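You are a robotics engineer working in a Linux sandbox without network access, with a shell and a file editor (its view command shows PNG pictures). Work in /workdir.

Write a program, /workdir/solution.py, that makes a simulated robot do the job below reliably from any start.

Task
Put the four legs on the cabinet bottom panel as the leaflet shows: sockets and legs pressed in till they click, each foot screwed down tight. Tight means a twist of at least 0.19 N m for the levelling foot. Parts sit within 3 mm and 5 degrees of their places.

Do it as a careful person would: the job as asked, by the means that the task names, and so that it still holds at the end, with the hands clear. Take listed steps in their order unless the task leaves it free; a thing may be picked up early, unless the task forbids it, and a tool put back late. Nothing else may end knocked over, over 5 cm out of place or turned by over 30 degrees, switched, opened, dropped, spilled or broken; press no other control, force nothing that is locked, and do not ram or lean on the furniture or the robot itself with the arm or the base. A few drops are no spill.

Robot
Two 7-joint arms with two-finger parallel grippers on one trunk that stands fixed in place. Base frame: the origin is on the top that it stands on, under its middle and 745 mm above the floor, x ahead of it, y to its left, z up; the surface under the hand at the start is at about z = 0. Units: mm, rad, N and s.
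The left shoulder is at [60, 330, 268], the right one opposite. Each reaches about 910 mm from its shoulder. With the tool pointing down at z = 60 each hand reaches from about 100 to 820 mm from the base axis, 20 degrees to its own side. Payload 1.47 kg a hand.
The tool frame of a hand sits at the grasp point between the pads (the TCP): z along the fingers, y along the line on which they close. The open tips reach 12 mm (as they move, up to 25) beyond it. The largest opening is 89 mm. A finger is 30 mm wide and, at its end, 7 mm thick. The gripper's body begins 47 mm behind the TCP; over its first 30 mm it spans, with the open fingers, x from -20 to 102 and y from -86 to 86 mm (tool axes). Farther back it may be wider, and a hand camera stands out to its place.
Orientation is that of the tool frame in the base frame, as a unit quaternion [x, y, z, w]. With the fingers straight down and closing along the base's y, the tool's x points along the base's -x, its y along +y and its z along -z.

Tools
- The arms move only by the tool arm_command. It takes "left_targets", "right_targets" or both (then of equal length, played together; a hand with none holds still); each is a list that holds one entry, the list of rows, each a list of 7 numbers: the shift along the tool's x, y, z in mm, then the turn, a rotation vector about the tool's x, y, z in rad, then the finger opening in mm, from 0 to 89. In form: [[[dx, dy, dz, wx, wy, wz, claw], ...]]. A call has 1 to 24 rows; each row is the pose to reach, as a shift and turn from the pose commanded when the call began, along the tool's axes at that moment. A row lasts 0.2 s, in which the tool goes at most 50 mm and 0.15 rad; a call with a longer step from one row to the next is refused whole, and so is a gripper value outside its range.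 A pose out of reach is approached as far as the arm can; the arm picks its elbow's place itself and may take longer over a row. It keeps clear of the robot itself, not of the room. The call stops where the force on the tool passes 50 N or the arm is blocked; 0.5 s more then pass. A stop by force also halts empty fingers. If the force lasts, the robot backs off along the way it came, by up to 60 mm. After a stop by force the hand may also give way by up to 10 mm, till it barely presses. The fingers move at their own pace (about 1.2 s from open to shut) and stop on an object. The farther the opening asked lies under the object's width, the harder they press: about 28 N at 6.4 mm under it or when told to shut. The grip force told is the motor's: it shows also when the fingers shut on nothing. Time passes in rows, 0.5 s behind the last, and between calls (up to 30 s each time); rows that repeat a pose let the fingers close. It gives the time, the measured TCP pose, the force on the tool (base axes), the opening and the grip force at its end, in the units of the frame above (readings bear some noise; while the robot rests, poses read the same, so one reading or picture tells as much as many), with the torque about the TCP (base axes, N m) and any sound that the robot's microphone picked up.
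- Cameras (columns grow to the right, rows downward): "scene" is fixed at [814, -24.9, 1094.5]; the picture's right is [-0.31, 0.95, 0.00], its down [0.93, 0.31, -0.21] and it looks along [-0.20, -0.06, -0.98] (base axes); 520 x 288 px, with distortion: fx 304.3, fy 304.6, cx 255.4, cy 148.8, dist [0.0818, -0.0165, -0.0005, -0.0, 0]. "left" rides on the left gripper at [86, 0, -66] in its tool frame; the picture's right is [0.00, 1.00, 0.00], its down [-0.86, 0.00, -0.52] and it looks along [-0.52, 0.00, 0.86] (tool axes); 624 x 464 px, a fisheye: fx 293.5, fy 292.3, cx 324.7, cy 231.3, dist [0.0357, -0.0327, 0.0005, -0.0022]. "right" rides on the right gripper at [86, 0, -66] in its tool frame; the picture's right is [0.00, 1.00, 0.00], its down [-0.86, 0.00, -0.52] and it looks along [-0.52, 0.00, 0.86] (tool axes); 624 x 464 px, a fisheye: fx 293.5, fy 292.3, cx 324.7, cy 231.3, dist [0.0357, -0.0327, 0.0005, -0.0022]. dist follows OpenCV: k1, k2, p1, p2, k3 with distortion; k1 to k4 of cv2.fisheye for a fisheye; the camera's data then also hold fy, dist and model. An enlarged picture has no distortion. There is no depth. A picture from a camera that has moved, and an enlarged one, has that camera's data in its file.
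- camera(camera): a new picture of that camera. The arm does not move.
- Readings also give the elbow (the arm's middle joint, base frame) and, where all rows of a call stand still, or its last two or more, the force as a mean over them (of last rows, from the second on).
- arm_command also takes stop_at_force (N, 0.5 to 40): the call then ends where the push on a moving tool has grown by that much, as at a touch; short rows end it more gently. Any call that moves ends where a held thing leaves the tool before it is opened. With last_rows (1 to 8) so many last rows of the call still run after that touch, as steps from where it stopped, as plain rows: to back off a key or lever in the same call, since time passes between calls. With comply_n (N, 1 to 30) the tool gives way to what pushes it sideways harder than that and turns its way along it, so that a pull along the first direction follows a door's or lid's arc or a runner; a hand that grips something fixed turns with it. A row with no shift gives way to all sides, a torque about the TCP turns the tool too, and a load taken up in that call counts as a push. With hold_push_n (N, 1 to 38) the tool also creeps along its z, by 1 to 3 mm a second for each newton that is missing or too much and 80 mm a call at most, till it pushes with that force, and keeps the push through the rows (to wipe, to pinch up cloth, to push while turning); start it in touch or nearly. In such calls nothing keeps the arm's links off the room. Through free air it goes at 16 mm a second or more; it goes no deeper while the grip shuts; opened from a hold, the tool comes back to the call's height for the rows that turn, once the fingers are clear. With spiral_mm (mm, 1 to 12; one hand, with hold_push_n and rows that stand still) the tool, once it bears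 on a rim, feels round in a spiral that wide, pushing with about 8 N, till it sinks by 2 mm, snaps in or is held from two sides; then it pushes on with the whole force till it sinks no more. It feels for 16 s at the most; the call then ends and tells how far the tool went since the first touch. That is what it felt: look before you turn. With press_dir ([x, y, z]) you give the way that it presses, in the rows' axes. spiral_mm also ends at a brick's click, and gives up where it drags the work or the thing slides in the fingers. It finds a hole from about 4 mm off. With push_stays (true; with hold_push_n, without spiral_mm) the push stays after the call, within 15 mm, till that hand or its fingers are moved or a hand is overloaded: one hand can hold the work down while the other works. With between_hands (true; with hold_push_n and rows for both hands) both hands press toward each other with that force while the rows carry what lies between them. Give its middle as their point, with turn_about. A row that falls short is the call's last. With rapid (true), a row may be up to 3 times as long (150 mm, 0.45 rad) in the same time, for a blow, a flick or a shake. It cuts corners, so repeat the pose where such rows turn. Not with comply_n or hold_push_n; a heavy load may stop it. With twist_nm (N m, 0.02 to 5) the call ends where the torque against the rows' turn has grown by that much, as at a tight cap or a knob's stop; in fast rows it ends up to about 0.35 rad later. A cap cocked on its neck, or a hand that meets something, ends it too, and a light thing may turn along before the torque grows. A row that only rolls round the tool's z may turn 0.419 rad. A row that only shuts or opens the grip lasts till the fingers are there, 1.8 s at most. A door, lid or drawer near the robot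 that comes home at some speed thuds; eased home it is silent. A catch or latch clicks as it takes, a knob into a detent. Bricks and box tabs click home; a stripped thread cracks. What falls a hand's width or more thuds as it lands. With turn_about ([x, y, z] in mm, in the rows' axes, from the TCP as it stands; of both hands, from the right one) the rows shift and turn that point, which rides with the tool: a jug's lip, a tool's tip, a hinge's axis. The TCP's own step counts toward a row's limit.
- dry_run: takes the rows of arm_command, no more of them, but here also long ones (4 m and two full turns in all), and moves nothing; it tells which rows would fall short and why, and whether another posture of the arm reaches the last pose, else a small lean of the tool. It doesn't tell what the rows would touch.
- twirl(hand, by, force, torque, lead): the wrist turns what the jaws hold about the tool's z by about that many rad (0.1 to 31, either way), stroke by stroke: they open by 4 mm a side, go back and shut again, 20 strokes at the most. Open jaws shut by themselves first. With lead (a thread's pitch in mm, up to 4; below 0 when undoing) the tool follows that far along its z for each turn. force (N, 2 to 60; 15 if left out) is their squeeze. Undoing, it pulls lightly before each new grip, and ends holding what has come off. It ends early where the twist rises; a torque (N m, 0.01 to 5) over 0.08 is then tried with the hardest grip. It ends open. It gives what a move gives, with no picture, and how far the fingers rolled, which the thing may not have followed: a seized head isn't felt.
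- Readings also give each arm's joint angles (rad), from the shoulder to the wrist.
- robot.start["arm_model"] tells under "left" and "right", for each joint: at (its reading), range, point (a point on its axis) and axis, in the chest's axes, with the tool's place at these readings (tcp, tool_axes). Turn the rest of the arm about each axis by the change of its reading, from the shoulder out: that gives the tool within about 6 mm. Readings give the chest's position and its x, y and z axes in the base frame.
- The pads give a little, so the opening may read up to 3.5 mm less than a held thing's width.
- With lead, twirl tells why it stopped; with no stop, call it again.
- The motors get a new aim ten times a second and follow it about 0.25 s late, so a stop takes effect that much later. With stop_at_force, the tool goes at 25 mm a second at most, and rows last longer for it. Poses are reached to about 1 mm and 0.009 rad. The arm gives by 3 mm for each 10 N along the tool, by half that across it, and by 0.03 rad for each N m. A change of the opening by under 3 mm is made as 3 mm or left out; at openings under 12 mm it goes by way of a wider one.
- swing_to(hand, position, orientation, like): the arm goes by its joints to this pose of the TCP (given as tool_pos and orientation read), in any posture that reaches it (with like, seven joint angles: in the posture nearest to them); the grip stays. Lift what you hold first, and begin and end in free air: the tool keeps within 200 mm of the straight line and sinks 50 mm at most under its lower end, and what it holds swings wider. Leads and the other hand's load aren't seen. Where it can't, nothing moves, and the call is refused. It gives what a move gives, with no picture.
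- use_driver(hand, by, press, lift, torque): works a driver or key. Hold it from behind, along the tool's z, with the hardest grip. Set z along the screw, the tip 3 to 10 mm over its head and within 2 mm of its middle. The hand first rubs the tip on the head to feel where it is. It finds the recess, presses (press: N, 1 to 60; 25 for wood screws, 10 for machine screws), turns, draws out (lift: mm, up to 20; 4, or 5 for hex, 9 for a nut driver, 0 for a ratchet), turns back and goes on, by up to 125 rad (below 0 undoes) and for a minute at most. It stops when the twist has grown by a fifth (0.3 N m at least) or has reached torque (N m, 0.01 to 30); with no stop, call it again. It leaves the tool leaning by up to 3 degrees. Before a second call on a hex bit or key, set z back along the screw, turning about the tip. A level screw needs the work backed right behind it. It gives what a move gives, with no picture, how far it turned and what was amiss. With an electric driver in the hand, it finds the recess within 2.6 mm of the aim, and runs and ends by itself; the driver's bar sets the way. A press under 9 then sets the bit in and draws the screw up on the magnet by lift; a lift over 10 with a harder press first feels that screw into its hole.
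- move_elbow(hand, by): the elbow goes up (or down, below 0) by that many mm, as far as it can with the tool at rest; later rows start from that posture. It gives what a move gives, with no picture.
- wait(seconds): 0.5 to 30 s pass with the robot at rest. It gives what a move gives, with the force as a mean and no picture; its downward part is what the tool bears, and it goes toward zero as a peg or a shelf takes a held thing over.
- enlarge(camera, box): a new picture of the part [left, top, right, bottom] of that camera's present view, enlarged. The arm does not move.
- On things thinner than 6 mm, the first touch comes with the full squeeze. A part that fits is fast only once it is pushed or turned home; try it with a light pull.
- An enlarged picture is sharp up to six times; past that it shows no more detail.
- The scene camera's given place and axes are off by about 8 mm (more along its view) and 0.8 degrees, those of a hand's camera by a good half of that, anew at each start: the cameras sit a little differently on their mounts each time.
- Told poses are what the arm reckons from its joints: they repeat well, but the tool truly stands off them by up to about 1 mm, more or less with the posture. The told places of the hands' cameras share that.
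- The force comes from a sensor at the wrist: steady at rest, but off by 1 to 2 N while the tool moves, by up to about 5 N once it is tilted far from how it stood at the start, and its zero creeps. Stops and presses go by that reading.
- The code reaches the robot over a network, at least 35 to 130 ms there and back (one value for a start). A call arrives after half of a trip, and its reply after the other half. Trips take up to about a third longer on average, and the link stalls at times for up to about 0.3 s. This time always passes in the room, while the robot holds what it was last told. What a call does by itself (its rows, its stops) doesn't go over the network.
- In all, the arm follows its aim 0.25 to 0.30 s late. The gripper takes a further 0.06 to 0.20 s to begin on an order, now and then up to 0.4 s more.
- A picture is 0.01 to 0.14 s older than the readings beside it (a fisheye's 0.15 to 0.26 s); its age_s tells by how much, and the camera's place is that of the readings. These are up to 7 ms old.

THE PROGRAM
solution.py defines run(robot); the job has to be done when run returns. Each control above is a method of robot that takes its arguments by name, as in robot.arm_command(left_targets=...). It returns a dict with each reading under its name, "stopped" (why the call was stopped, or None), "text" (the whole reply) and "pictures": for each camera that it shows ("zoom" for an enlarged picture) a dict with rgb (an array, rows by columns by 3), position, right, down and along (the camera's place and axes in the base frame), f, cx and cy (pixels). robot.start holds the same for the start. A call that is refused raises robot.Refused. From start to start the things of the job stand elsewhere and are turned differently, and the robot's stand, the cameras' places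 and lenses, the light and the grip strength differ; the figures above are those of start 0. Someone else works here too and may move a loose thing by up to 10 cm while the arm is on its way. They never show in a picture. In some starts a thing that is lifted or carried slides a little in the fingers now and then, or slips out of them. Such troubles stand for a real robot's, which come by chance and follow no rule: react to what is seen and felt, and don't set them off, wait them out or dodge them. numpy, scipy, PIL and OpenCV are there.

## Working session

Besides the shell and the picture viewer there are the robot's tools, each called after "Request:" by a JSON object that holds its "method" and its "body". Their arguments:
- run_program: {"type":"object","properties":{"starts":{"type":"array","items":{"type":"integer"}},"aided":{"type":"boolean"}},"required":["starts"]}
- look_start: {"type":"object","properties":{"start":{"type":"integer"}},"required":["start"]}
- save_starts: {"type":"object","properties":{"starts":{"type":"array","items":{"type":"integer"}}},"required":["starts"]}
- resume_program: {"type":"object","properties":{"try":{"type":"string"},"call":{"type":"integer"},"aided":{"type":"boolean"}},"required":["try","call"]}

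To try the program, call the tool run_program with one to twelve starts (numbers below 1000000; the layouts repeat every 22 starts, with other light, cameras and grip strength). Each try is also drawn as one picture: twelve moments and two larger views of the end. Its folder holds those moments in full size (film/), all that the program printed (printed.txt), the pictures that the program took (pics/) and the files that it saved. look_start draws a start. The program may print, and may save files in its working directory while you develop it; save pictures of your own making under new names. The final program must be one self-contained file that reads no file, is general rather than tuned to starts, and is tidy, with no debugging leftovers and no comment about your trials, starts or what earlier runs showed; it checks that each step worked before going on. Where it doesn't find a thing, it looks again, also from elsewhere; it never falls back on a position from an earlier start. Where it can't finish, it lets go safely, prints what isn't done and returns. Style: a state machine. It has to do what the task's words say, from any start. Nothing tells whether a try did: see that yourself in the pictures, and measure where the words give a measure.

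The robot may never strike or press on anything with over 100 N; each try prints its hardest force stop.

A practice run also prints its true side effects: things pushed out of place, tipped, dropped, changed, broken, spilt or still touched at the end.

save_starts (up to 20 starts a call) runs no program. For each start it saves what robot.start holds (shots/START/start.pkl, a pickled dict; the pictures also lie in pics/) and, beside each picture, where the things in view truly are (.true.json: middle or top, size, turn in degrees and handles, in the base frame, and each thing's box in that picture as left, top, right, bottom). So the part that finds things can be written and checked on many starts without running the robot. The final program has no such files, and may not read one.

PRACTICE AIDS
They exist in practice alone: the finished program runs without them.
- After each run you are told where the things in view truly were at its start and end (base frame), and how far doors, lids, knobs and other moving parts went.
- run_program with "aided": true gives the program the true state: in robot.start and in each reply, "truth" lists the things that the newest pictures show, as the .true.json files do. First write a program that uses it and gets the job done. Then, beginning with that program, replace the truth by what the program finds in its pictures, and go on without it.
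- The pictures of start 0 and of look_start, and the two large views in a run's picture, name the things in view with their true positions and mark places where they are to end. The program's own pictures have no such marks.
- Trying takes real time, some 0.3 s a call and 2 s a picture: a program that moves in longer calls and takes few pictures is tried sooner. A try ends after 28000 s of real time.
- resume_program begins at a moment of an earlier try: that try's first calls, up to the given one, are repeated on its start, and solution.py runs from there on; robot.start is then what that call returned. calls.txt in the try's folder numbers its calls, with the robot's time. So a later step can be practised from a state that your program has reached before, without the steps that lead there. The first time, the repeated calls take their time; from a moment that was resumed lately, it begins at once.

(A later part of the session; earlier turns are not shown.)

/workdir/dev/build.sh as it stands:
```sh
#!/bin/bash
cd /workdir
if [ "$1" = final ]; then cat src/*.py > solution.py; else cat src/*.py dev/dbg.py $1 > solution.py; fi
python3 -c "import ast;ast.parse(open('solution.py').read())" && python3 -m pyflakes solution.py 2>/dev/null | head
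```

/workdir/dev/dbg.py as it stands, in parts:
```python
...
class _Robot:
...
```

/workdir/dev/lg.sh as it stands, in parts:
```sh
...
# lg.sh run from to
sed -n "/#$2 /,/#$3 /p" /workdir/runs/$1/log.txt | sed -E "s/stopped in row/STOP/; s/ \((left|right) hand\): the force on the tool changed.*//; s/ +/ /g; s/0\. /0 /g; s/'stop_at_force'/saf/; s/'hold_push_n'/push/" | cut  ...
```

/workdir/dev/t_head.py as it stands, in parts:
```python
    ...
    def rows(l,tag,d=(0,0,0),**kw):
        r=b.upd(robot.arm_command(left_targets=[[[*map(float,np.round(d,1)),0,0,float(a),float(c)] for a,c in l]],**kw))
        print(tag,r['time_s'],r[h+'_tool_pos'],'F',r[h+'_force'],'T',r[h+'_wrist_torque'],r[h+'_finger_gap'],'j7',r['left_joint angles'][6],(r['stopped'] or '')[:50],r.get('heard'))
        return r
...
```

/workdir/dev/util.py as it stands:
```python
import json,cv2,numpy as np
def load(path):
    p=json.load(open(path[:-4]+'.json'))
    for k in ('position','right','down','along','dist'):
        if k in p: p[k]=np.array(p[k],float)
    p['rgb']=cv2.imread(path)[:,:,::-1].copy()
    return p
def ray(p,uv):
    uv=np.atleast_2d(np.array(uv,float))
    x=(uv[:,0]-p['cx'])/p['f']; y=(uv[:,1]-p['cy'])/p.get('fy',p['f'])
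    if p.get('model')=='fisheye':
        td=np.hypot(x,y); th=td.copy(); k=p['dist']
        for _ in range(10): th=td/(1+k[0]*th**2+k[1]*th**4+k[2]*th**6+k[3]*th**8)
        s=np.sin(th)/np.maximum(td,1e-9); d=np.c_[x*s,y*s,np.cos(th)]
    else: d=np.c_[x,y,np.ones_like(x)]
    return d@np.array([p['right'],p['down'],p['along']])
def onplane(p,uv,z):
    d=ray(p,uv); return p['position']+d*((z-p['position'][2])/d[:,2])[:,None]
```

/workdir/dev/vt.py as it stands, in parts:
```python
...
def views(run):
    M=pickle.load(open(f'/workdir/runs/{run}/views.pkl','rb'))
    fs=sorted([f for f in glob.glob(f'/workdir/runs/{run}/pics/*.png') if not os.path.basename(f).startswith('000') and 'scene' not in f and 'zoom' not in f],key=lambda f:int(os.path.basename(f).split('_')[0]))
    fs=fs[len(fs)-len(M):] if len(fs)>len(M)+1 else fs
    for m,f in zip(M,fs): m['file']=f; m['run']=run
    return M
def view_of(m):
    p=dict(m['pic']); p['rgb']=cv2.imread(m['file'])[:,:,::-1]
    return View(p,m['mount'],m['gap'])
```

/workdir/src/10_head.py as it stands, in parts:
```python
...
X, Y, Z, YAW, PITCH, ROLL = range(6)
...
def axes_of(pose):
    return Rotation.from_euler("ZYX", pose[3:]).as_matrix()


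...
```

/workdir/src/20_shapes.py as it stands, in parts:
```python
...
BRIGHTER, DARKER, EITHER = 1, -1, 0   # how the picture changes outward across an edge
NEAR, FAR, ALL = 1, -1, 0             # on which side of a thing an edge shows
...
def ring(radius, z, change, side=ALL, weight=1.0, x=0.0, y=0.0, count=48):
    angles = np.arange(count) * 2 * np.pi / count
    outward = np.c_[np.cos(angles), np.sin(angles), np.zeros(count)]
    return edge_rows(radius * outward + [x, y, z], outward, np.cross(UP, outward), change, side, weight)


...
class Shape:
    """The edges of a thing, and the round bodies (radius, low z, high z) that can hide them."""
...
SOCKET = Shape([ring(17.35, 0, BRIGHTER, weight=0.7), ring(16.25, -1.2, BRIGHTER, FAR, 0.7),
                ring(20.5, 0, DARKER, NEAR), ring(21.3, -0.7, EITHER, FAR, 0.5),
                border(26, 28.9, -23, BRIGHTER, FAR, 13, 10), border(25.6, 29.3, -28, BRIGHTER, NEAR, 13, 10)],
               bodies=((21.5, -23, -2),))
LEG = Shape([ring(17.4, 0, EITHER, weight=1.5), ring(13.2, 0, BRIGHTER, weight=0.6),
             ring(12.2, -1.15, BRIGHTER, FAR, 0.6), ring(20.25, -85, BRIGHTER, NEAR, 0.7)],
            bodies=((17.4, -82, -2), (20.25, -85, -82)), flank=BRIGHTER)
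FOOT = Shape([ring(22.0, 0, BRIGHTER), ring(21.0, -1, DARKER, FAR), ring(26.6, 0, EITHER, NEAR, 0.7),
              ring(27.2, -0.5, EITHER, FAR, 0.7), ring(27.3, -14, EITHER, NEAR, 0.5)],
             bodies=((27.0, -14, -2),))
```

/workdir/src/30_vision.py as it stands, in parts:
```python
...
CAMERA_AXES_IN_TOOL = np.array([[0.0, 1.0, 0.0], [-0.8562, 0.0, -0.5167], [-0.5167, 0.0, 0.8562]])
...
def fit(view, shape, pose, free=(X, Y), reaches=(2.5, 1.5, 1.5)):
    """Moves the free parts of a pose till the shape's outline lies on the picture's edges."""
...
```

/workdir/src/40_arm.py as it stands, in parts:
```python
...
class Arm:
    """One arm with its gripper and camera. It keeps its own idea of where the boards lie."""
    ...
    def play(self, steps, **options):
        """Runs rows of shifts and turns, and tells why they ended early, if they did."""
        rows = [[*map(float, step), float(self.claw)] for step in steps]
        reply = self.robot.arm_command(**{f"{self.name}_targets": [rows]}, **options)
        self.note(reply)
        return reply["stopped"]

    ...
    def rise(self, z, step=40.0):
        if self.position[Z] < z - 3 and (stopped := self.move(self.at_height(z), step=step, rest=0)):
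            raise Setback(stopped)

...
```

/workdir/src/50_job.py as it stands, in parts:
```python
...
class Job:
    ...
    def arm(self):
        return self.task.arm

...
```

Request:
{"method": "resume_program", "body": {"try": "033_start27", "call": 366}}

```text
start 27: the program ran to its end; ended at 556 s after 82 calls; force stops 0; side effects: none; picture: runs/038_start27/film.png
truly, at the start (base frame, mm): leg socket middle [580.0, -471.0, 31.0], turned 90.0 degrees; cabinet leg middle [390.0, -471.0, 59.0], turned 90.0 degrees; levelling foot middle [485.0, -471.0, 27.0], turned 90.0 degrees; leg socket middle [580.0, -379.0, 31.0], turned 90.0 degrees; cabinet leg middle [390.0, -379.0, 59.0], turned 90.0 degrees; levelling foot middle [485.0, -379.0, 27.0], turned 90.0 degrees; leg socket middle [556.0, 238.0, 31.0], turned 87.0 degrees; cabinet leg middle [366.0, 248.0, 59.0], turned 87.0 degrees; levelling foot middle [461.0, 243.0, 27.0], turned 87.0 degrees; leg socket middle [560.0, 330.0, 31.0], turned 87.0 degrees; cabinet leg middle [371.0, 340.0, 59.0], turned 87.0 degrees; levelling foot middle [465.0, 335.0, 27.0], turned 87.0 degrees; leg holder middle [485.0, -425.0, 11.0], turned 90.0 degrees; leg holder middle [463.0, 289.0, 11.0], turned 87.0 degrees; cabinet bottom panel middle [485.0, -75.0, 9.0], turned 90.0 degrees; cabinet base leaflet middle [189.0, -37.0, 133.0], turned 91.0 degrees
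truly, at the end (base frame, mm): leg socket middle [405.0, -245.0, 27.0], turned 90.0 degrees; cabinet leg middle [405.0, -245.0, 79.0], turned 90.0 degrees; levelling foot middle [485.0, -471.0, 27.0], turned 90.0 degrees; leg socket middle [565.0, -245.0, 27.0], turned 90.0 degrees; cabinet leg middle [565.0, -245.0, 79.0], turned 90.0 degrees; levelling foot middle [485.0, -379.0, 27.0], turned 90.0 degrees; leg socket middle [565.0, 95.0, 27.0], turned 90.0 degrees; cabinet leg middle [565.0, 95.0, 79.0], turned 90.0 degrees; levelling foot middle [565.0, 95.0, 129.0], turned 93.0 degrees; leg socket middle [405.0, 94.0, 27.0], turned 90.0 degrees; cabinet leg middle [405.0, 95.0, 79.0], turned 90.0 degrees; levelling foot middle [405.0, 95.0, 129.0], turned 112.0 degrees; cabinet bottom panel middle [485.0, -75.0, 9.0], turned 90.0 degrees; cabinet base leaflet middle [189.0, -37.0, 133.0], turned 91.0 degrees; leg holder middle [463.0, 289.0, 11.0], turned 87.0 degrees; leg holder middle [485.0, -425.0, 11.0], turned 90.0 degrees
y [402.8  94.6 200.5] [402.8  94.6 200.5] [0. 6.] -0.553
y [402.8  94.6 200.5] [402.8  94.6 200.5] [0. 6.] -0.553
y [402.8  94.6 200.5] [402.8  94.6 200.5] [0. 6.] -0.553
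y [402.8  93.  200.3] [402.8  93.1 200.2] [0. 6.] -0.557
y [402.8  93.1 200.2] [402.8  93.1 200.2] [0. 6.] -0.557
y [402.8  93.1 200.2] [402.8  93.1 200.2] [0. 6.] -0.557
y [402.8  93.1 200.2] [402.8  93.1 200.2] [0. 6.] -0.557
y [402.8  93.1 200.2] [402.8  93.1 200.2] [0. 6.] -0.557
y [402.8  93.1 200.2] [402.8  93.1 200.2] [0. 6.] -0.557
y [402.8  93.1 200.2] [402.8  93.1 200.2] [0. 6.] -0.557
-y [402.8  93.1 200.2] [402.8  93.1 200.2] [0. 6.] -0.557
-y [402.8  93.1 200.2] [402.8  93.1 200.2] [0. 6.] -0.557
-y [402.8  93.1 200.2] [402.8  93.1 200.2] [0. 6.] -0.557
-y [402.8  93.1 200.2] [402.8  93.1 200.2] [0. 6.] -0.557
-y [402.8  93.1 200.2] [402.8  93.1 200.2] [0. 6.] -0.557
-y [402.8  93.1 200.2] [402.8  93.1 200.2] [0. 6.] -0.557
rx [402.8  93.1 200.2] [402.8  93.1 200.2] [0. 6.] -0.557
rx [402.9  93.4 200.3] [402.9  93.5 200.2] [ 0. 12.] -0.564
rx [402.9  93.4 200.2] [402.9  93.4 200.2] [ 0. 12.] -0.564
rx [402.9  93.4 200.2] [402.9  93.4 200.2] [ 0. 12.] -0.564
rx [402.9  93.3 200.2] [402.9  93.3 200.2] [-2. 24.] -0.576
rx [402.9  93.3 200.2] [402.9  93.3 200.2] [-2. 24.] -0.576
-rx [402.9  93.3 200.2] [402.9  93.3 200.2] [-2. 24.] -0.576
-rx [402.9  93.3 200.2] [402.9  93.3 200.2] [-2. 24.] -0.576
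-rx [402.9  93.5 200.1] [402.9  93.5 200.2] [ 0. 12.] -0.564
-rx [402.9  93.5 200.2] [402.9  93.5 200.2] [ 0. 12.] -0.564
-rx [402.9  93.5 200.2] [402.9  93.5 200.2] [ 0. 12.] -0.564
-rx [402.9  93.5 200.2] [402.9  93.5 200.2] [ 0. 12.] -0.564
z [402.9  93.5 200.2] [402.9  93.5 200.2] [ 0. 12.] -0.564
z [402.8  93.5 199.4] [402.8  93.5 199.5] [ 0. 10.] -0.564
z [402.8  93.5 199.4] [402.8  93.5 199.5] [ 0. 10.] -0.564
z [402.8  93.3 198.2] [402.8  93.3 198.3] [ 0. 10.] -0.565
z [402.8  93.3 198.3] [402.8  93.3 198.3] [ 0. 10.] -0.565
z [402.9  93.5 197.3] [402.9  93.5 197.4] [ 0. 10.] -0.565
roll [403.   93.5 197.4] [403.   93.5 197.4] [-6.  6.] -0.459
roll [403.   93.4 197.3] [403.   93.4 197.4] [-4.  4.] -0.358
roll [403.   93.4 197.3] [403.   93.4 197.4] [-3.  5.] -0.264
roll [403.   93.5 197.4] [403.   93.4 197.4] [-3.  5.] -0.162
roll [403.   93.4 197.3] [403.   93.4 197.4] [-3.  5.] -0.07
roll [403.   93.3 197.3] [403.   93.3 197.4] [-3.  5.] 0.033
['stopped', 'text', 'taken', 'pictures']
```

```bash
cd /workdir && cat runs/038_start27/printed.txt | cut -c1-450
```

```text
y [402.8  94.6 200.5] [402.8  94.6 200.5] [0. 6.] -0.553
y [402.8  94.6 200.5] [402.8  94.6 200.5] [0. 6.] -0.553
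y [402.8  94.6 200.5] [402.8  94.6 200.5] [0. 6.] -0.553
y [402.8  93.  200.3] [402.8  93.1 200.2] [0. 6.] -0.557
y [402.8  93.1 200.2] [402.8  93.1 200.2] [0. 6.] -0.557
y [402.8  93.1 200.2] [402.8  93.1 200.2] [0. 6.] -0.557
y [402.8  93.1 200.2] [402.8  93.1 200.2] [0. 6.] -0.557
y [402.8  93.1 200.2] [402.8  93.1 200.2] [0. 6.] -0.557
y [402.8  93.1 200.2] [402.8  93.1 200.2] [0. 6.] -0.557
y [402.8  93.1 200.2] [402.8  93.1 200.2] [0. 6.] -0.557
-y [402.8  93.1 200.2] [402.8  93.1 200.2] [0. 6.] -0.557
-y [402.8  93.1 200.2] [402.8  93.1 200.2] [0. 6.] -0.557
-y [402.8  93.1 200.2] [402.8  93.1 200.2] [0. 6.] -0.557
-y [402.8  93.1 200.2] [402.8  93.1 200.2] [0. 6.] -0.557
-y [402.8  93.1 200.2] [402.8  93.1 200.2] [0. 6.] -0.557
-y [402.8  93.1 200.2] [402.8  93.1 200.2] [0. 6.] -0.557
rx [402.8  93.1 200.2] [402.8  93.1 200.2] [0. 6.] -0.557
rx [402.9  93.4 200.3] [402.9  93.5 200.2] [ 0. 12.] -0.564
rx [402.9  93.4 200.2] [402.9  93.4 200.2] [ 0. 12.] -0.564
rx [402.9  93.4 200.2] [402.9  93.4 200.2] [ 0. 12.] -0.564
rx [402.9  93.3 200.2] [402.9  93.3 200.2] [-2. 24.] -0.576
rx [402.9  93.3 200.2] [402.9  93.3 200.2] [-2. 24.] -0.576
-rx [402.9  93.3 200.2] [402.9  93.3 200.2] [-2. 24.] -0.576
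-rx [402.9  93.3 200.2] [402.9  93.3 200.2] [-2. 24.] -0.576
-rx [402.9  93.5 200.1] [402.9  93.5 200.2] [ 0. 12.] -0.564
-rx [402.9  93.5 200.2] [402.9  93.5 200.2] [ 0. 12.] -0.564
-rx [402.9  93.5 200.2] [402.9  93.5 200.2] [ 0. 12.] -0.564
-rx [402.9  93.5 200.2] [402.9  93.5 200.2] [ 0. 12.] -0.564
z [402.9  93.5 200.2] [402.9  93.5 200.2] [ 0. 12.] -0.564
z [402.8  93.5 199.4] [402.8  93.5 199.5] [ 0. 10.] -0.564
z [402.8  93.5 199.4] [402.8  93.5 199.5] [ 0. 10.] -0.564
z [402.8  93.3 198.2] [402.8  93.3 198.3] [ 0. 10.] -0.565
z [402.8  93.3 198.3] [402.8  93.3 198.3] [ 0. 10.] -0.565
z [402.9  93.5 197.3] [402.9  93.5 197.4] [ 0. 10.] -0.565
roll [403.   93.5 197.4] [403.   93.5 197.4] [-6.  6.] -0.459
roll [403.   93.4 197.3] [403.   93.4 197.4] [-4.  4.] -0.358
roll [403.   93.4 197.3] [403.   93.4 197.4] [-3.  5.] -0.264
roll [403.   93.5 197.4] [403.   93.4 197.4] [-3.  5.] -0.162
roll [403.   93.4 197.3] [403.   93.4 197.4] [-3.  5.] -0.07
roll [403.   93.3 197.3] [403.   93.3 197.4] [-3.  5.] 0.033
['stopped', 'text', 'taken', 'pictures']
```

```bash
cd /workdir && cat > /tmp/x.py <<'EOF'
def run(robot):
    r0=robot
    robot=_Robot(robot); arm=Arm(robot,'left'); arm.claw=68
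    arm.rise(200)
    def s(tag,rows):
        arm.play(rows+rows[-1:])
        print(tag,arm.position,np.round(arm.axes[:2,2]*1000),round(arm.wrist,3))
    for i in range(12): s('away y',[[0,4,0,0,0,0],[0,4,0,0,0,0],[0,.2,0,0,0,0]])
    for i in range(12): s('away z',[[0,0,-4,0,0,0],[0,0,-4,0,0,0],[0,.2,0,0,0,0]])
    for i in range(10): s('away x',[[4,0,0,0,0,0],[4,0,0,0,0,0],[0,-.2,0,0,0,0]])
    for i in range(10): s('plain .4',[[0,-.4,0,0,0,0]])
EOF
dev/build.sh /tmp/x.py
```

```text
(no output)
```

Request:
{"method": "resume_program", "body": {"try": "033_start27", "call": 366}}

```text
start 27: the program ran to its end; ended at 535 s after 45 calls; force stops 0; side effects: none; picture: runs/039_start27/film.png
truly, at the start (base frame, mm): leg socket middle [580.0, -471.0, 31.0], turned 90.0 degrees; cabinet leg middle [390.0, -471.0, 59.0], turned 90.0 degrees; levelling foot middle [485.0, -471.0, 27.0], turned 90.0 degrees; leg socket middle [580.0, -379.0, 31.0], turned 90.0 degrees; cabinet leg middle [390.0, -379.0, 59.0], turned 90.0 degrees; levelling foot middle [485.0, -379.0, 27.0], turned 90.0 degrees; leg socket middle [556.0, 238.0, 31.0], turned 87.0 degrees; cabinet leg middle [366.0, 248.0, 59.0], turned 87.0 degrees; levelling foot middle [461.0, 243.0, 27.0], turned 87.0 degrees; leg socket middle [560.0, 330.0, 31.0], turned 87.0 degrees; cabinet leg middle [371.0, 340.0, 59.0], turned 87.0 degrees; levelling foot middle [465.0, 335.0, 27.0], turned 87.0 degrees; leg holder middle [485.0, -425.0, 11.0], turned 90.0 degrees; leg holder middle [463.0, 289.0, 11.0], turned 87.0 degrees; cabinet bottom panel middle [485.0, -75.0, 9.0], turned 90.0 degrees; cabinet base leaflet middle [189.0, -37.0, 133.0], turned 91.0 degrees
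truly, at the end (base frame, mm): leg socket middle [405.0, -245.0, 27.0], turned 90.0 degrees; cabinet leg middle [405.0, -245.0, 79.0], turned 90.0 degrees; levelling foot middle [485.0, -471.0, 27.0], turned 90.0 degrees; leg socket middle [565.0, -245.0, 27.0], turned 90.0 degrees; cabinet leg middle [565.0, -245.0, 79.0], turned 90.0 degrees; levelling foot middle [485.0, -379.0, 27.0], turned 90.0 degrees; leg socket middle [565.0, 95.0, 27.0], turned 90.0 degrees; cabinet leg middle [565.0, 95.0, 79.0], turned 90.0 degrees; levelling foot middle [565.0, 95.0, 129.0], turned 93.0 degrees; leg socket middle [405.0, 94.0, 27.0], turned 90.0 degrees; cabinet leg middle [405.0, 95.0, 79.0], turned 90.0 degrees; levelling foot middle [405.0, 95.0, 129.0], turned 112.0 degrees; cabinet bottom panel middle [485.0, -75.0, 9.0], turned 90.0 degrees; cabinet base leaflet middle [189.0, -37.0, 133.0], turned 91.0 degrees; leg holder middle [463.0, 289.0, 11.0], turned 87.0 degrees; leg holder middle [485.0, -425.0, 11.0], turned 90.0 degrees
away y [403.1  94.5 200.5] [0. 6.] -0.555
away y [402.2  94.  200.3] [0. 6.] -0.555
away y [402.7  93.8 200.2] [0. 6.] -0.555
away y [402.7  93.6 200.7] [0. 6.] -0.557
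away y [402.7  93.4 200.8] [0. 6.] -0.557
away y [402.8  93.  199.8] [0. 6.] -0.557
away y [402.6  93.1 200.2] [0. 6.] -0.557
away y [402.8  92.6 200.3] [0. 6.] -0.559
away y [402.9  92.6 200.4] [0. 6.] -0.559
away y [402.7  92.5 200.5] [0. 6.] -0.559
away y [402.7  92.3 200.5] [0. 6.] -0.56
away y [402.9  91.8 199.8] [0. 6.] -0.56
away z [403.   91.8 200.5] [0. 6.] -0.56
away z [402.7  92.  200.6] [0. 6.] -0.56
away z [402.2  91.1 200.4] [0. 6.] -0.562
away z [402.9  91.2 200.3] [0. 6.] -0.562
away z [403.   91.2 200.2] [0. 6.] -0.562
away z [402.3  90.2 200.2] [0. 6.] -0.564
away z [402.2  90.4 200.3] [0. 6.] -0.564
away z [402.7  90.2 200.7] [0. 6.] -0.564
away z [402.9  90.2 200.5] [0. 6.] -0.564
away z [402.9  90.3 200.5] [0. 6.] -0.564
away z [402.1  89.7 200.3] [0. 6.] -0.565
away z [402.5  89.3 200.7] [0. 6.] -0.567
away x [402.9  89.4 200.6] [0. 6.] -0.567
away x [402.8  90.4 200.3] [0. 6.] -0.565
away x [403.3  90.5 200.1] [0. 6.] -0.565
away x [403.   90.6 200.4] [0. 6.] -0.564
away x [403.   90.8 200.2] [0. 6.] -0.564
away x [402.6  91.2 200. ] [0. 6.] -0.562
away x [402.5  90.9 200. ] [0. 6.] -0.564
away x [402.4  91.5 200. ] [0. 6.] -0.562
away x [402.9  91.2 200. ] [0. 6.] -0.562
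away x [403.1  91.9 199.9] [0. 6.] -0.56
plain .4 [403.2  91.9 199.9] [0. 6.] -0.56
plain .4 [403.2  92.  199.9] [0. 6.] -0.56
plain .4 [402.2  92.6 200.1] [0. 6.] -0.559
plain .4 [403.1  93.6 200. ] [0. 6.] -0.557
plain .4 [403.   93.6 199.9] [0. 6.] -0.557
plain .4 [403.   93.6 200. ] [0. 6.] -0.557
plain .4 [402.2  94.  199.7] [0. 6.] -0.555
plain .4 [402.9  94.7 199.9] [0. 6.] -0.553
plain .4 [402.8  94.7 199.9] [0. 6.] -0.553
plain .4 [402.2  95.6 199.9] [0. 6.] -0.552
```

```bash
cd /workdir && python3 - <<'EOF'
import re
s=open('src/20_shapes.py').read()
i=s.index('FOOT = Shape(')
s=s[:i]+'''FOOT = Shape([ring(22.15, 0, BRIGHTER, FAR), ring(20.9, -0.6, DARKER, FAR), ring(26.6, 0.35, DARKER, NEAR, 0.7),
              ring(26.95, -0.15, EITHER, FAR, 0.7), ring(27.65, -13.4, EITHER, NEAR, 0.5)],
             bodies=((26.0, -14, -2),))


'''
open('src/20_shapes.py','w').write(s)
EOF
cat > /tmp/a.py <<'EOF'
exec(open('/workdir/dev/vt.py').read())
K={'socket':(SOCKET,39,(X,Y,Z,YAW,PITCH)),'leg':(LEG,105,(X,Y,Z,PITCH)),'foot':(FOOT,42.5,(X,Y,Z,PITCH))}
R={k:[] for k in K}
for r in sorted(glob.glob('/workdir/runs/033_*'))+glob.glob('/workdir/runs/032_start23'):
    M=views(os.path.basename(r))
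    for i,m in enumerate(M):
        if m['hold'] is None or m['state']!='aim' or M[i-1]['state']!='grip': continue
        k=m['task'].split()[-1]; S,L,free=K[k]; v=view_of(m)
        pose=np.r_[m['position']+m['axes']@m['hold'][0],Rotation.from_matrix(m['axes']@m['hold'][1]).as_euler('ZYX')]
        a=fit(v,S,pose,free,(3,2,1.5,1.5)); tip=lambda p:p[:3]-L*axes_of(p)[:,2]
        b=fit(v,S,pose,(X,Y),(3,2,1.5,1.5))
        R[k].append(np.r_[int(r[-2:]),tip(a.pose)-tip(pose),np.degrees(a.pose-pose)[3:5],a.share,(b.pose-pose)[:2],b.share])
for k in R:
    print(k); print(np.array(R[k]))
EOF
python3 /tmp/a.py
```

```text
socket
[[26.   -0.08 -0.28  0.09  0.62 -0.13  0.88 -0.24 -0.28  0.87]
 [26.   -0.74 -0.74  0.27  0.03 -0.11  0.86 -1.04 -0.75  0.86]
 [26.    0.63 -0.15 -0.01 -0.23  0.15  0.88  0.73 -0.15  0.88]
 [26.   -0.33 -0.02  0.24  0.27  0.05  0.85 -0.53 -0.01  0.85]
 [27.   -0.12 -0.06  0.72 -0.02 -0.05  0.88 -0.84 -0.11  0.85]
 [27.   -0.33 -0.23  0.63  0.3   0.17  0.89 -0.78 -0.23  0.86]
 [27.   -0.6  -1.05 -0.41  0.08  0.48  0.93  0.23 -1.06  0.9 ]
 [27.   -0.47 -0.95 -0.58  0.21  0.64  0.76  0.43 -0.99  0.72]
 [28.    0.06 -0.76  0.01 -0.1   0.23  0.85  0.17 -0.77  0.85]
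 [28.    0.   -0.66  0.6   0.06 -0.    0.83 -0.57 -0.63  0.82]
 [28.   -0.32 -1.    0.69  0.13  0.16  0.88 -0.81 -1.02  0.8 ]
 [28.    0.01 -1.13  1.05 -0.35 -0.01  0.72 -0.9  -0.88  0.47]
 [29.   -0.32 -0.27 -0.56  0.64 -0.02  0.83  0.28 -0.24  0.79]
 [29.   -1.27 -0.19 -0.38  0.07 -0.01  0.83 -0.87 -0.2   0.82]
 [29.    0.26 -0.52  0.32  0.18  0.08  0.89  0.03 -0.52  0.89]
 [29.    0.05 -0.67  0.53 -0.16 -0.14  0.72 -0.5  -0.64  0.65]
 [30.   -0.43  0.25  0.32  0.06 -0.07  0.84 -0.78  0.23  0.84]
 [30.   -0.3   0.5   0.11  0.34  0.02  0.84 -0.4   0.49  0.84]
 [30.   -0.74  0.39 -0.16  0.14  0.18  0.89 -0.51  0.39  0.9 ]
 [30.   -0.35  0.31 -0.62  0.03  0.15  0.89  0.34  0.31  0.87]
 [23.    0.02  0.11 -0.58 -0.28  0.06  0.88  0.6   0.11  0.87]
 [23.   -0.01 -0.17 -0.04  0.1   0.06  0.83  0.06 -0.17  0.85]
 [23.    0.53 -0.37 -0.29 -0.2  -0.18  0.94  0.67 -0.35  0.94]
 [23.   -0.63 -0.2   0.25 -0.62 -0.08  0.9  -0.9  -0.2   0.9 ]]
leg
[[26.    0.95 -0.69  0.78  0.   -0.15  0.74 -0.36 -0.63  0.74]
 [26.    0.1  -0.14  0.25  0.    0.03  0.85 -0.17 -0.15  0.83]
 [26.   -0.16  0.07  0.51  0.    0.21  0.88 -0.48  0.07  0.87]
 [26.    0.07 -0.24  0.54  0.    0.2   0.88 -0.31 -0.22  0.84]
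 [27.    0.98 -0.38  0.94  0.   -0.07  0.83 -0.37 -0.34  0.68]
 [27.    0.6  -0.08  1.35  0.   -0.11  0.74 -1.6   0.12  0.6 ]
 [27.    1.6  -1.25  1.55  0.   -0.03  0.74 -1.72 -0.63  0.6 ]
 [27.    1.75 -1.57  1.4   0.    0.1   0.64 -1.08 -1.06  0.52]
 [28.    0.48 -1.19  0.89  0.    0.19  0.66 -0.55 -0.9   0.54]
 [28.    0.5  -0.34  0.55  0.    0.03  0.72 -0.25 -0.17  0.63]
 [28.   -0.32 -1.   -1.63  0.   -0.95  0.48 -0.37 -0.79  0.42]
 [28.    1.28 -1.53  1.11  0.    0.13  0.69 -0.24 -1.35  0.55]
 [29.   -0.18 -0.31  1.11  0.    0.18  0.85 -1.58 -0.16  0.64]
 [29.    0.8  -0.16  0.25  0.   -0.02  0.83  0.36 -0.12  0.84]
 [29.    0.04 -1.13  0.82  0.    0.12  0.69 -1.16 -0.77  0.59]
 [29.    0.2  -1.23  0.43  0.    0.03  0.71 -0.42 -1.12  0.61]
 [30.    0.31  0.73  0.22  0.   -0.16  0.83 -0.31  0.7   0.82]
 [30.    0.71  0.61  0.41  0.   -0.07  0.83 -0.06  0.55  0.79]
 [30.   -0.04  0.5   0.35  0.    0.14  0.75 -0.23  0.47  0.8 ]
 [30.    0.34  0.37  0.3   0.   -0.07  0.77 -0.22  0.32  0.73]
 [23.   -0.15  0.05  0.12  0.    0.19  0.83  0.02  0.06  0.85]
 [23.   -0.28  0.23  0.37  0.    0.12  0.86 -0.58  0.23  0.85]
 [23.    0.31 -0.64  1.26  0.    0.04  0.81 -1.17 -0.49  0.57]]
foot
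[[26.   -1.32 -0.39 -0.59  0.    0.39  0.84 -0.34 -0.27  0.79]
 [26.   -0.79 -0.4  -0.45  0.    0.4   0.82 -0.01 -0.36  0.8 ]
 [26.   -1.38 -0.19 -0.76  0.    0.65  0.82  0.01 -0.12  0.78]
 [26.   -0.53 -0.3  -0.35  0.    0.44  0.69  0.18 -0.33  0.67]
 [27.   -0.06 -0.03  0.88  0.    0.17  0.9  -1.41 -0.07  0.78]
 [27.   -0.66 -0.11  0.07  0.    0.43  0.8  -0.61 -0.15  0.77]
 [28.   -0.77 -0.38 -0.06  0.    0.87  0.8  -0.4  -0.35  0.69]
 [29.   -0.96 -0.36 -0.64  0.    0.35  0.8   0.22 -0.28  0.76]
 [29.   -0.53 -0.43 -0.66  0.    0.33  0.75  0.67 -0.35  0.75]
 [29.    0.53 -0.46  0.25  0.    0.2   0.78  0.2  -0.52  0.75]
 [29.    0.56 -0.55  0.21  0.    0.64  0.65  0.35 -0.57  0.61]
 [30.   -1.2   0.61 -0.3   0.    0.22  0.82 -0.64  0.65  0.81]
 [30.   -0.53  0.44 -0.71  0.    0.34  0.77  0.7   0.57  0.75]
 [30.   -0.46 -0.02 -0.58  0.    0.5   0.82  0.57  0.04  0.78]
 [30.   -1.15  0.13 -0.15  0.    0.34  0.8  -0.78  0.13  0.78]]
```

```bash
cd /workdir && cat > /tmp/a.py <<'EOF'
exec(open('/workdir/dev/vt.py').read())
for r in sorted(glob.glob('/workdir/runs/033_*')):
    M=views(os.path.basename(r))
    for h in ('left','right'):
        P=[];A=[]
        for m in M:
            if m['arm']!=h: continue
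            p=m['pic']; P.append(m['axes'].T@(p['position']-m['position']))
            ax=np.array([p['right'],p['down'],p['along']]); 
            A.append(Rotation.from_matrix((CAMERA_AXES_IN_TOOL.T@ax@m['axes'])).as_rotvec()*1000)
        P=np.array(P);A=np.array(A)
        print(r[-2:],h,np.median(P,0),P.std(0),np.median(A,0),A.std(0),M[-1]['mount'][:3] if 0 else '')
print(M[3]['pic']['right'].tolist(),M[3]['pic']['position'].tolist())
EOF
python3 /tmp/a.py
```

```text
26 left [ 86.1    0.12 -64.7 ] [0.2  0.21 0.19] [-0.41  0.49  1.68] [0.68 0.65 0.68] 
26 right [ 86.8   -0.07 -66.19] [0.25 0.25 0.16] [-0.22  0.38  1.63] [0.75 0.78 0.91] 
27 left [ 85.93   0.22 -66.  ] [0.23 0.23 0.18] [-1.    0.22 -1.16] [0.8  0.79 0.86] 
27 right [ 86.22   0.24 -66.2 ] [0.18 0.25 0.16] [-0.64  0.54 -0.57] [0.79 0.76 0.6 ] 
28 left [ 86.06   0.57 -65.87] [0.26 0.27 0.21] [0.86 1.55 0.17] [0.64 1.12 0.86] 
28 right [ 86.48   0.41 -66.21] [0.25 0.32 0.24] [0.44 1.54 0.61] [0.93 1.04 0.62] 
29 left [ 86.71   0.38 -66.02] [0.25 0.2  0.19] [ 0.58  0.07 -0.75] [0.63 0.84 0.7 ] 
29 right [ 87.13   0.1  -65.93] [0.22 0.26 0.19] [ 0.68  0.27 -0.5 ] [0.74 0.62 0.85] 
30 left [ 86.83  -0.46 -65.93] [0.25 0.24 0.2 ] [-0.62  0.99 -0.98] [0.7  0.81 0.82] 
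30 right [ 86.36  -0.39 -66.26] [0.18 0.2  0.23] [-0.99  0.41 -0.67] [0.84 0.7  0.8 ] 
31 left [ 86.98   0.2  -65.92] [0.39 0.33 0.22] [-0.86  0.56 -0.44] [1.14 0.86 0.71] 
31 right [ 86.7    0.05 -66.2 ] [0.35 0.29 0.14] [-0.38  0.95 -0.49] [0.97 1.22 0.92] 
[0.9627, 0.2705, 0.0023] [461.4, 179.8, 325.8]
```

```bash
cd /workdir && cat runs/*/log.txt runs/*/printed.txt | grep -oE "(stopped|ended|the call)[^']*" | sed -E 's/[0-9]+(\.[0-9]+)?/N/g; s/left|right/H/' | cut -c1-200 | sort | uniq -c | sort -rn | head -30; grep -h "spiral" runs/03*/log.txt | cut -c1-330 | head -5; grep -ohE "HEARD .*" runs/*/log.txt | sort | uniq -c
```

```text
     81 stopped in row N (H hand): the force on the tool changed by as much as was asked; the commanded pose now li 
     73 stopped in row N (H hand): the force on the tool changed by as much as was asked; the commanded pose now l 
     16 stopped in row N (H hand): the force on the too None
     10 stopped in row N (H hand): the force on the tool changed by as much as was asked; the commanded pose now  
      8 stopped in row N (H hand): it sank and bears again, or is held from two sides; the commanded pose is now th HEARD snap
      7 stopped
      6 stopped in row N (H hand): the force on the tool changed by as much as was asked; the commanded pose now lies on the row
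      6 stopped in row N (H hand): it sank and bears again, or is held from two sides; the commanded pose is now t HEARD snap
      5 stopped: it has come off its thread and is still held
      3 stopped: the jaws are shut, and hold nothing
      2 stopped in row N (H hand): the held thing left the tool; the commanded pose is now the measured one
      2 stopped in row N (H hand): the force on the tool passed its limit at N N (the readings are from after the stop); the commanded pose is now the measured one
      2 stopped in row N (H hand): the force on the tool passed its limit at N N (the readings are from after the  HEARD snap
      1 stopped: the grip shut on nothing
      1 stopped in row N (H hand): the held thing left the tool; the commanded pose is now the measured one HEARD thud
      1 stopped in row N (H hand): it sank and bears again, or is held from two sides; the commanded pose is now the measured one [
      1 stopped in row N (H hand): it sank and bears again, or is held from two sides; the commanded pose is now the measured one
  #71 98.5 l n8 [0. 0. 0. 0. 0. 0. 0.] {'hold_push_n': 30, 'spiral_mm': 3} -> [564.5, 97.8, 52.4] tilt[2 0] F[-5.7, 0.2, 9.5] T[0.0, 0.12, -0.28] g42.9 j7 0.49  
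  #79 109.1 l n8 [0. 0. 0. 0. 0. 0. 0.] {'hold_push_n': 30, 'spiral_mm': 3} -> [563.5, 99.9, 47.3] tilt[-16   8] F[-2.0, 0.7, 0.6] T[0.02, -0.12, 0.17] g42.9 j7 0.47 stopped in row 8 (left hand): it sank and bears again, or is held from two sides; the commanded pose is now th HEARD snap
  #103 152.1 l n8 [0. 0. 0. 0. 0. 0. 0.] {'hold_push_n': 30, 'spiral_mm': 3} -> [400.8, 100.4, 52.5] tilt[ 0 12] F[-4.1, 5.2, 9.8] T[0.15, 0.12, 0.27] g42.9 j7 0.65  
  #112 164.6 l n8 [0. 0. 0. 0. 0. 0. 0.] {'hold_push_n': 30, 'spiral_mm': 3} -> [397.8, 99.4, 46.8] tilt[-8  4] F[-1.6, 1.2, 1.0] T[-0.24, -0.03, -0.08] g42.9 j7 0.65 stopped in row 8 (left hand): it sank and bears again, or is held from two sides; the commanded pose is now th HEARD snap
  #138 196.4 r n8 [0. 0. 0. 0. 0. 0. 0.] {'hold_push_n': 30, 'spiral_mm': 3} -> [563.1, -237.5, 47.4] tilt[-10   0] F[-1.6, -0.8, 1.2] T[0.12, -0.03, 0.07] g42.9 j7 -0.03 stopped in row 8 (right hand): it sank and bears again, or is held from two sides; the commanded pose is now t HEARD snap
      8 HEARD pop
     69 HEARD snap
      3 HEARD thud
```

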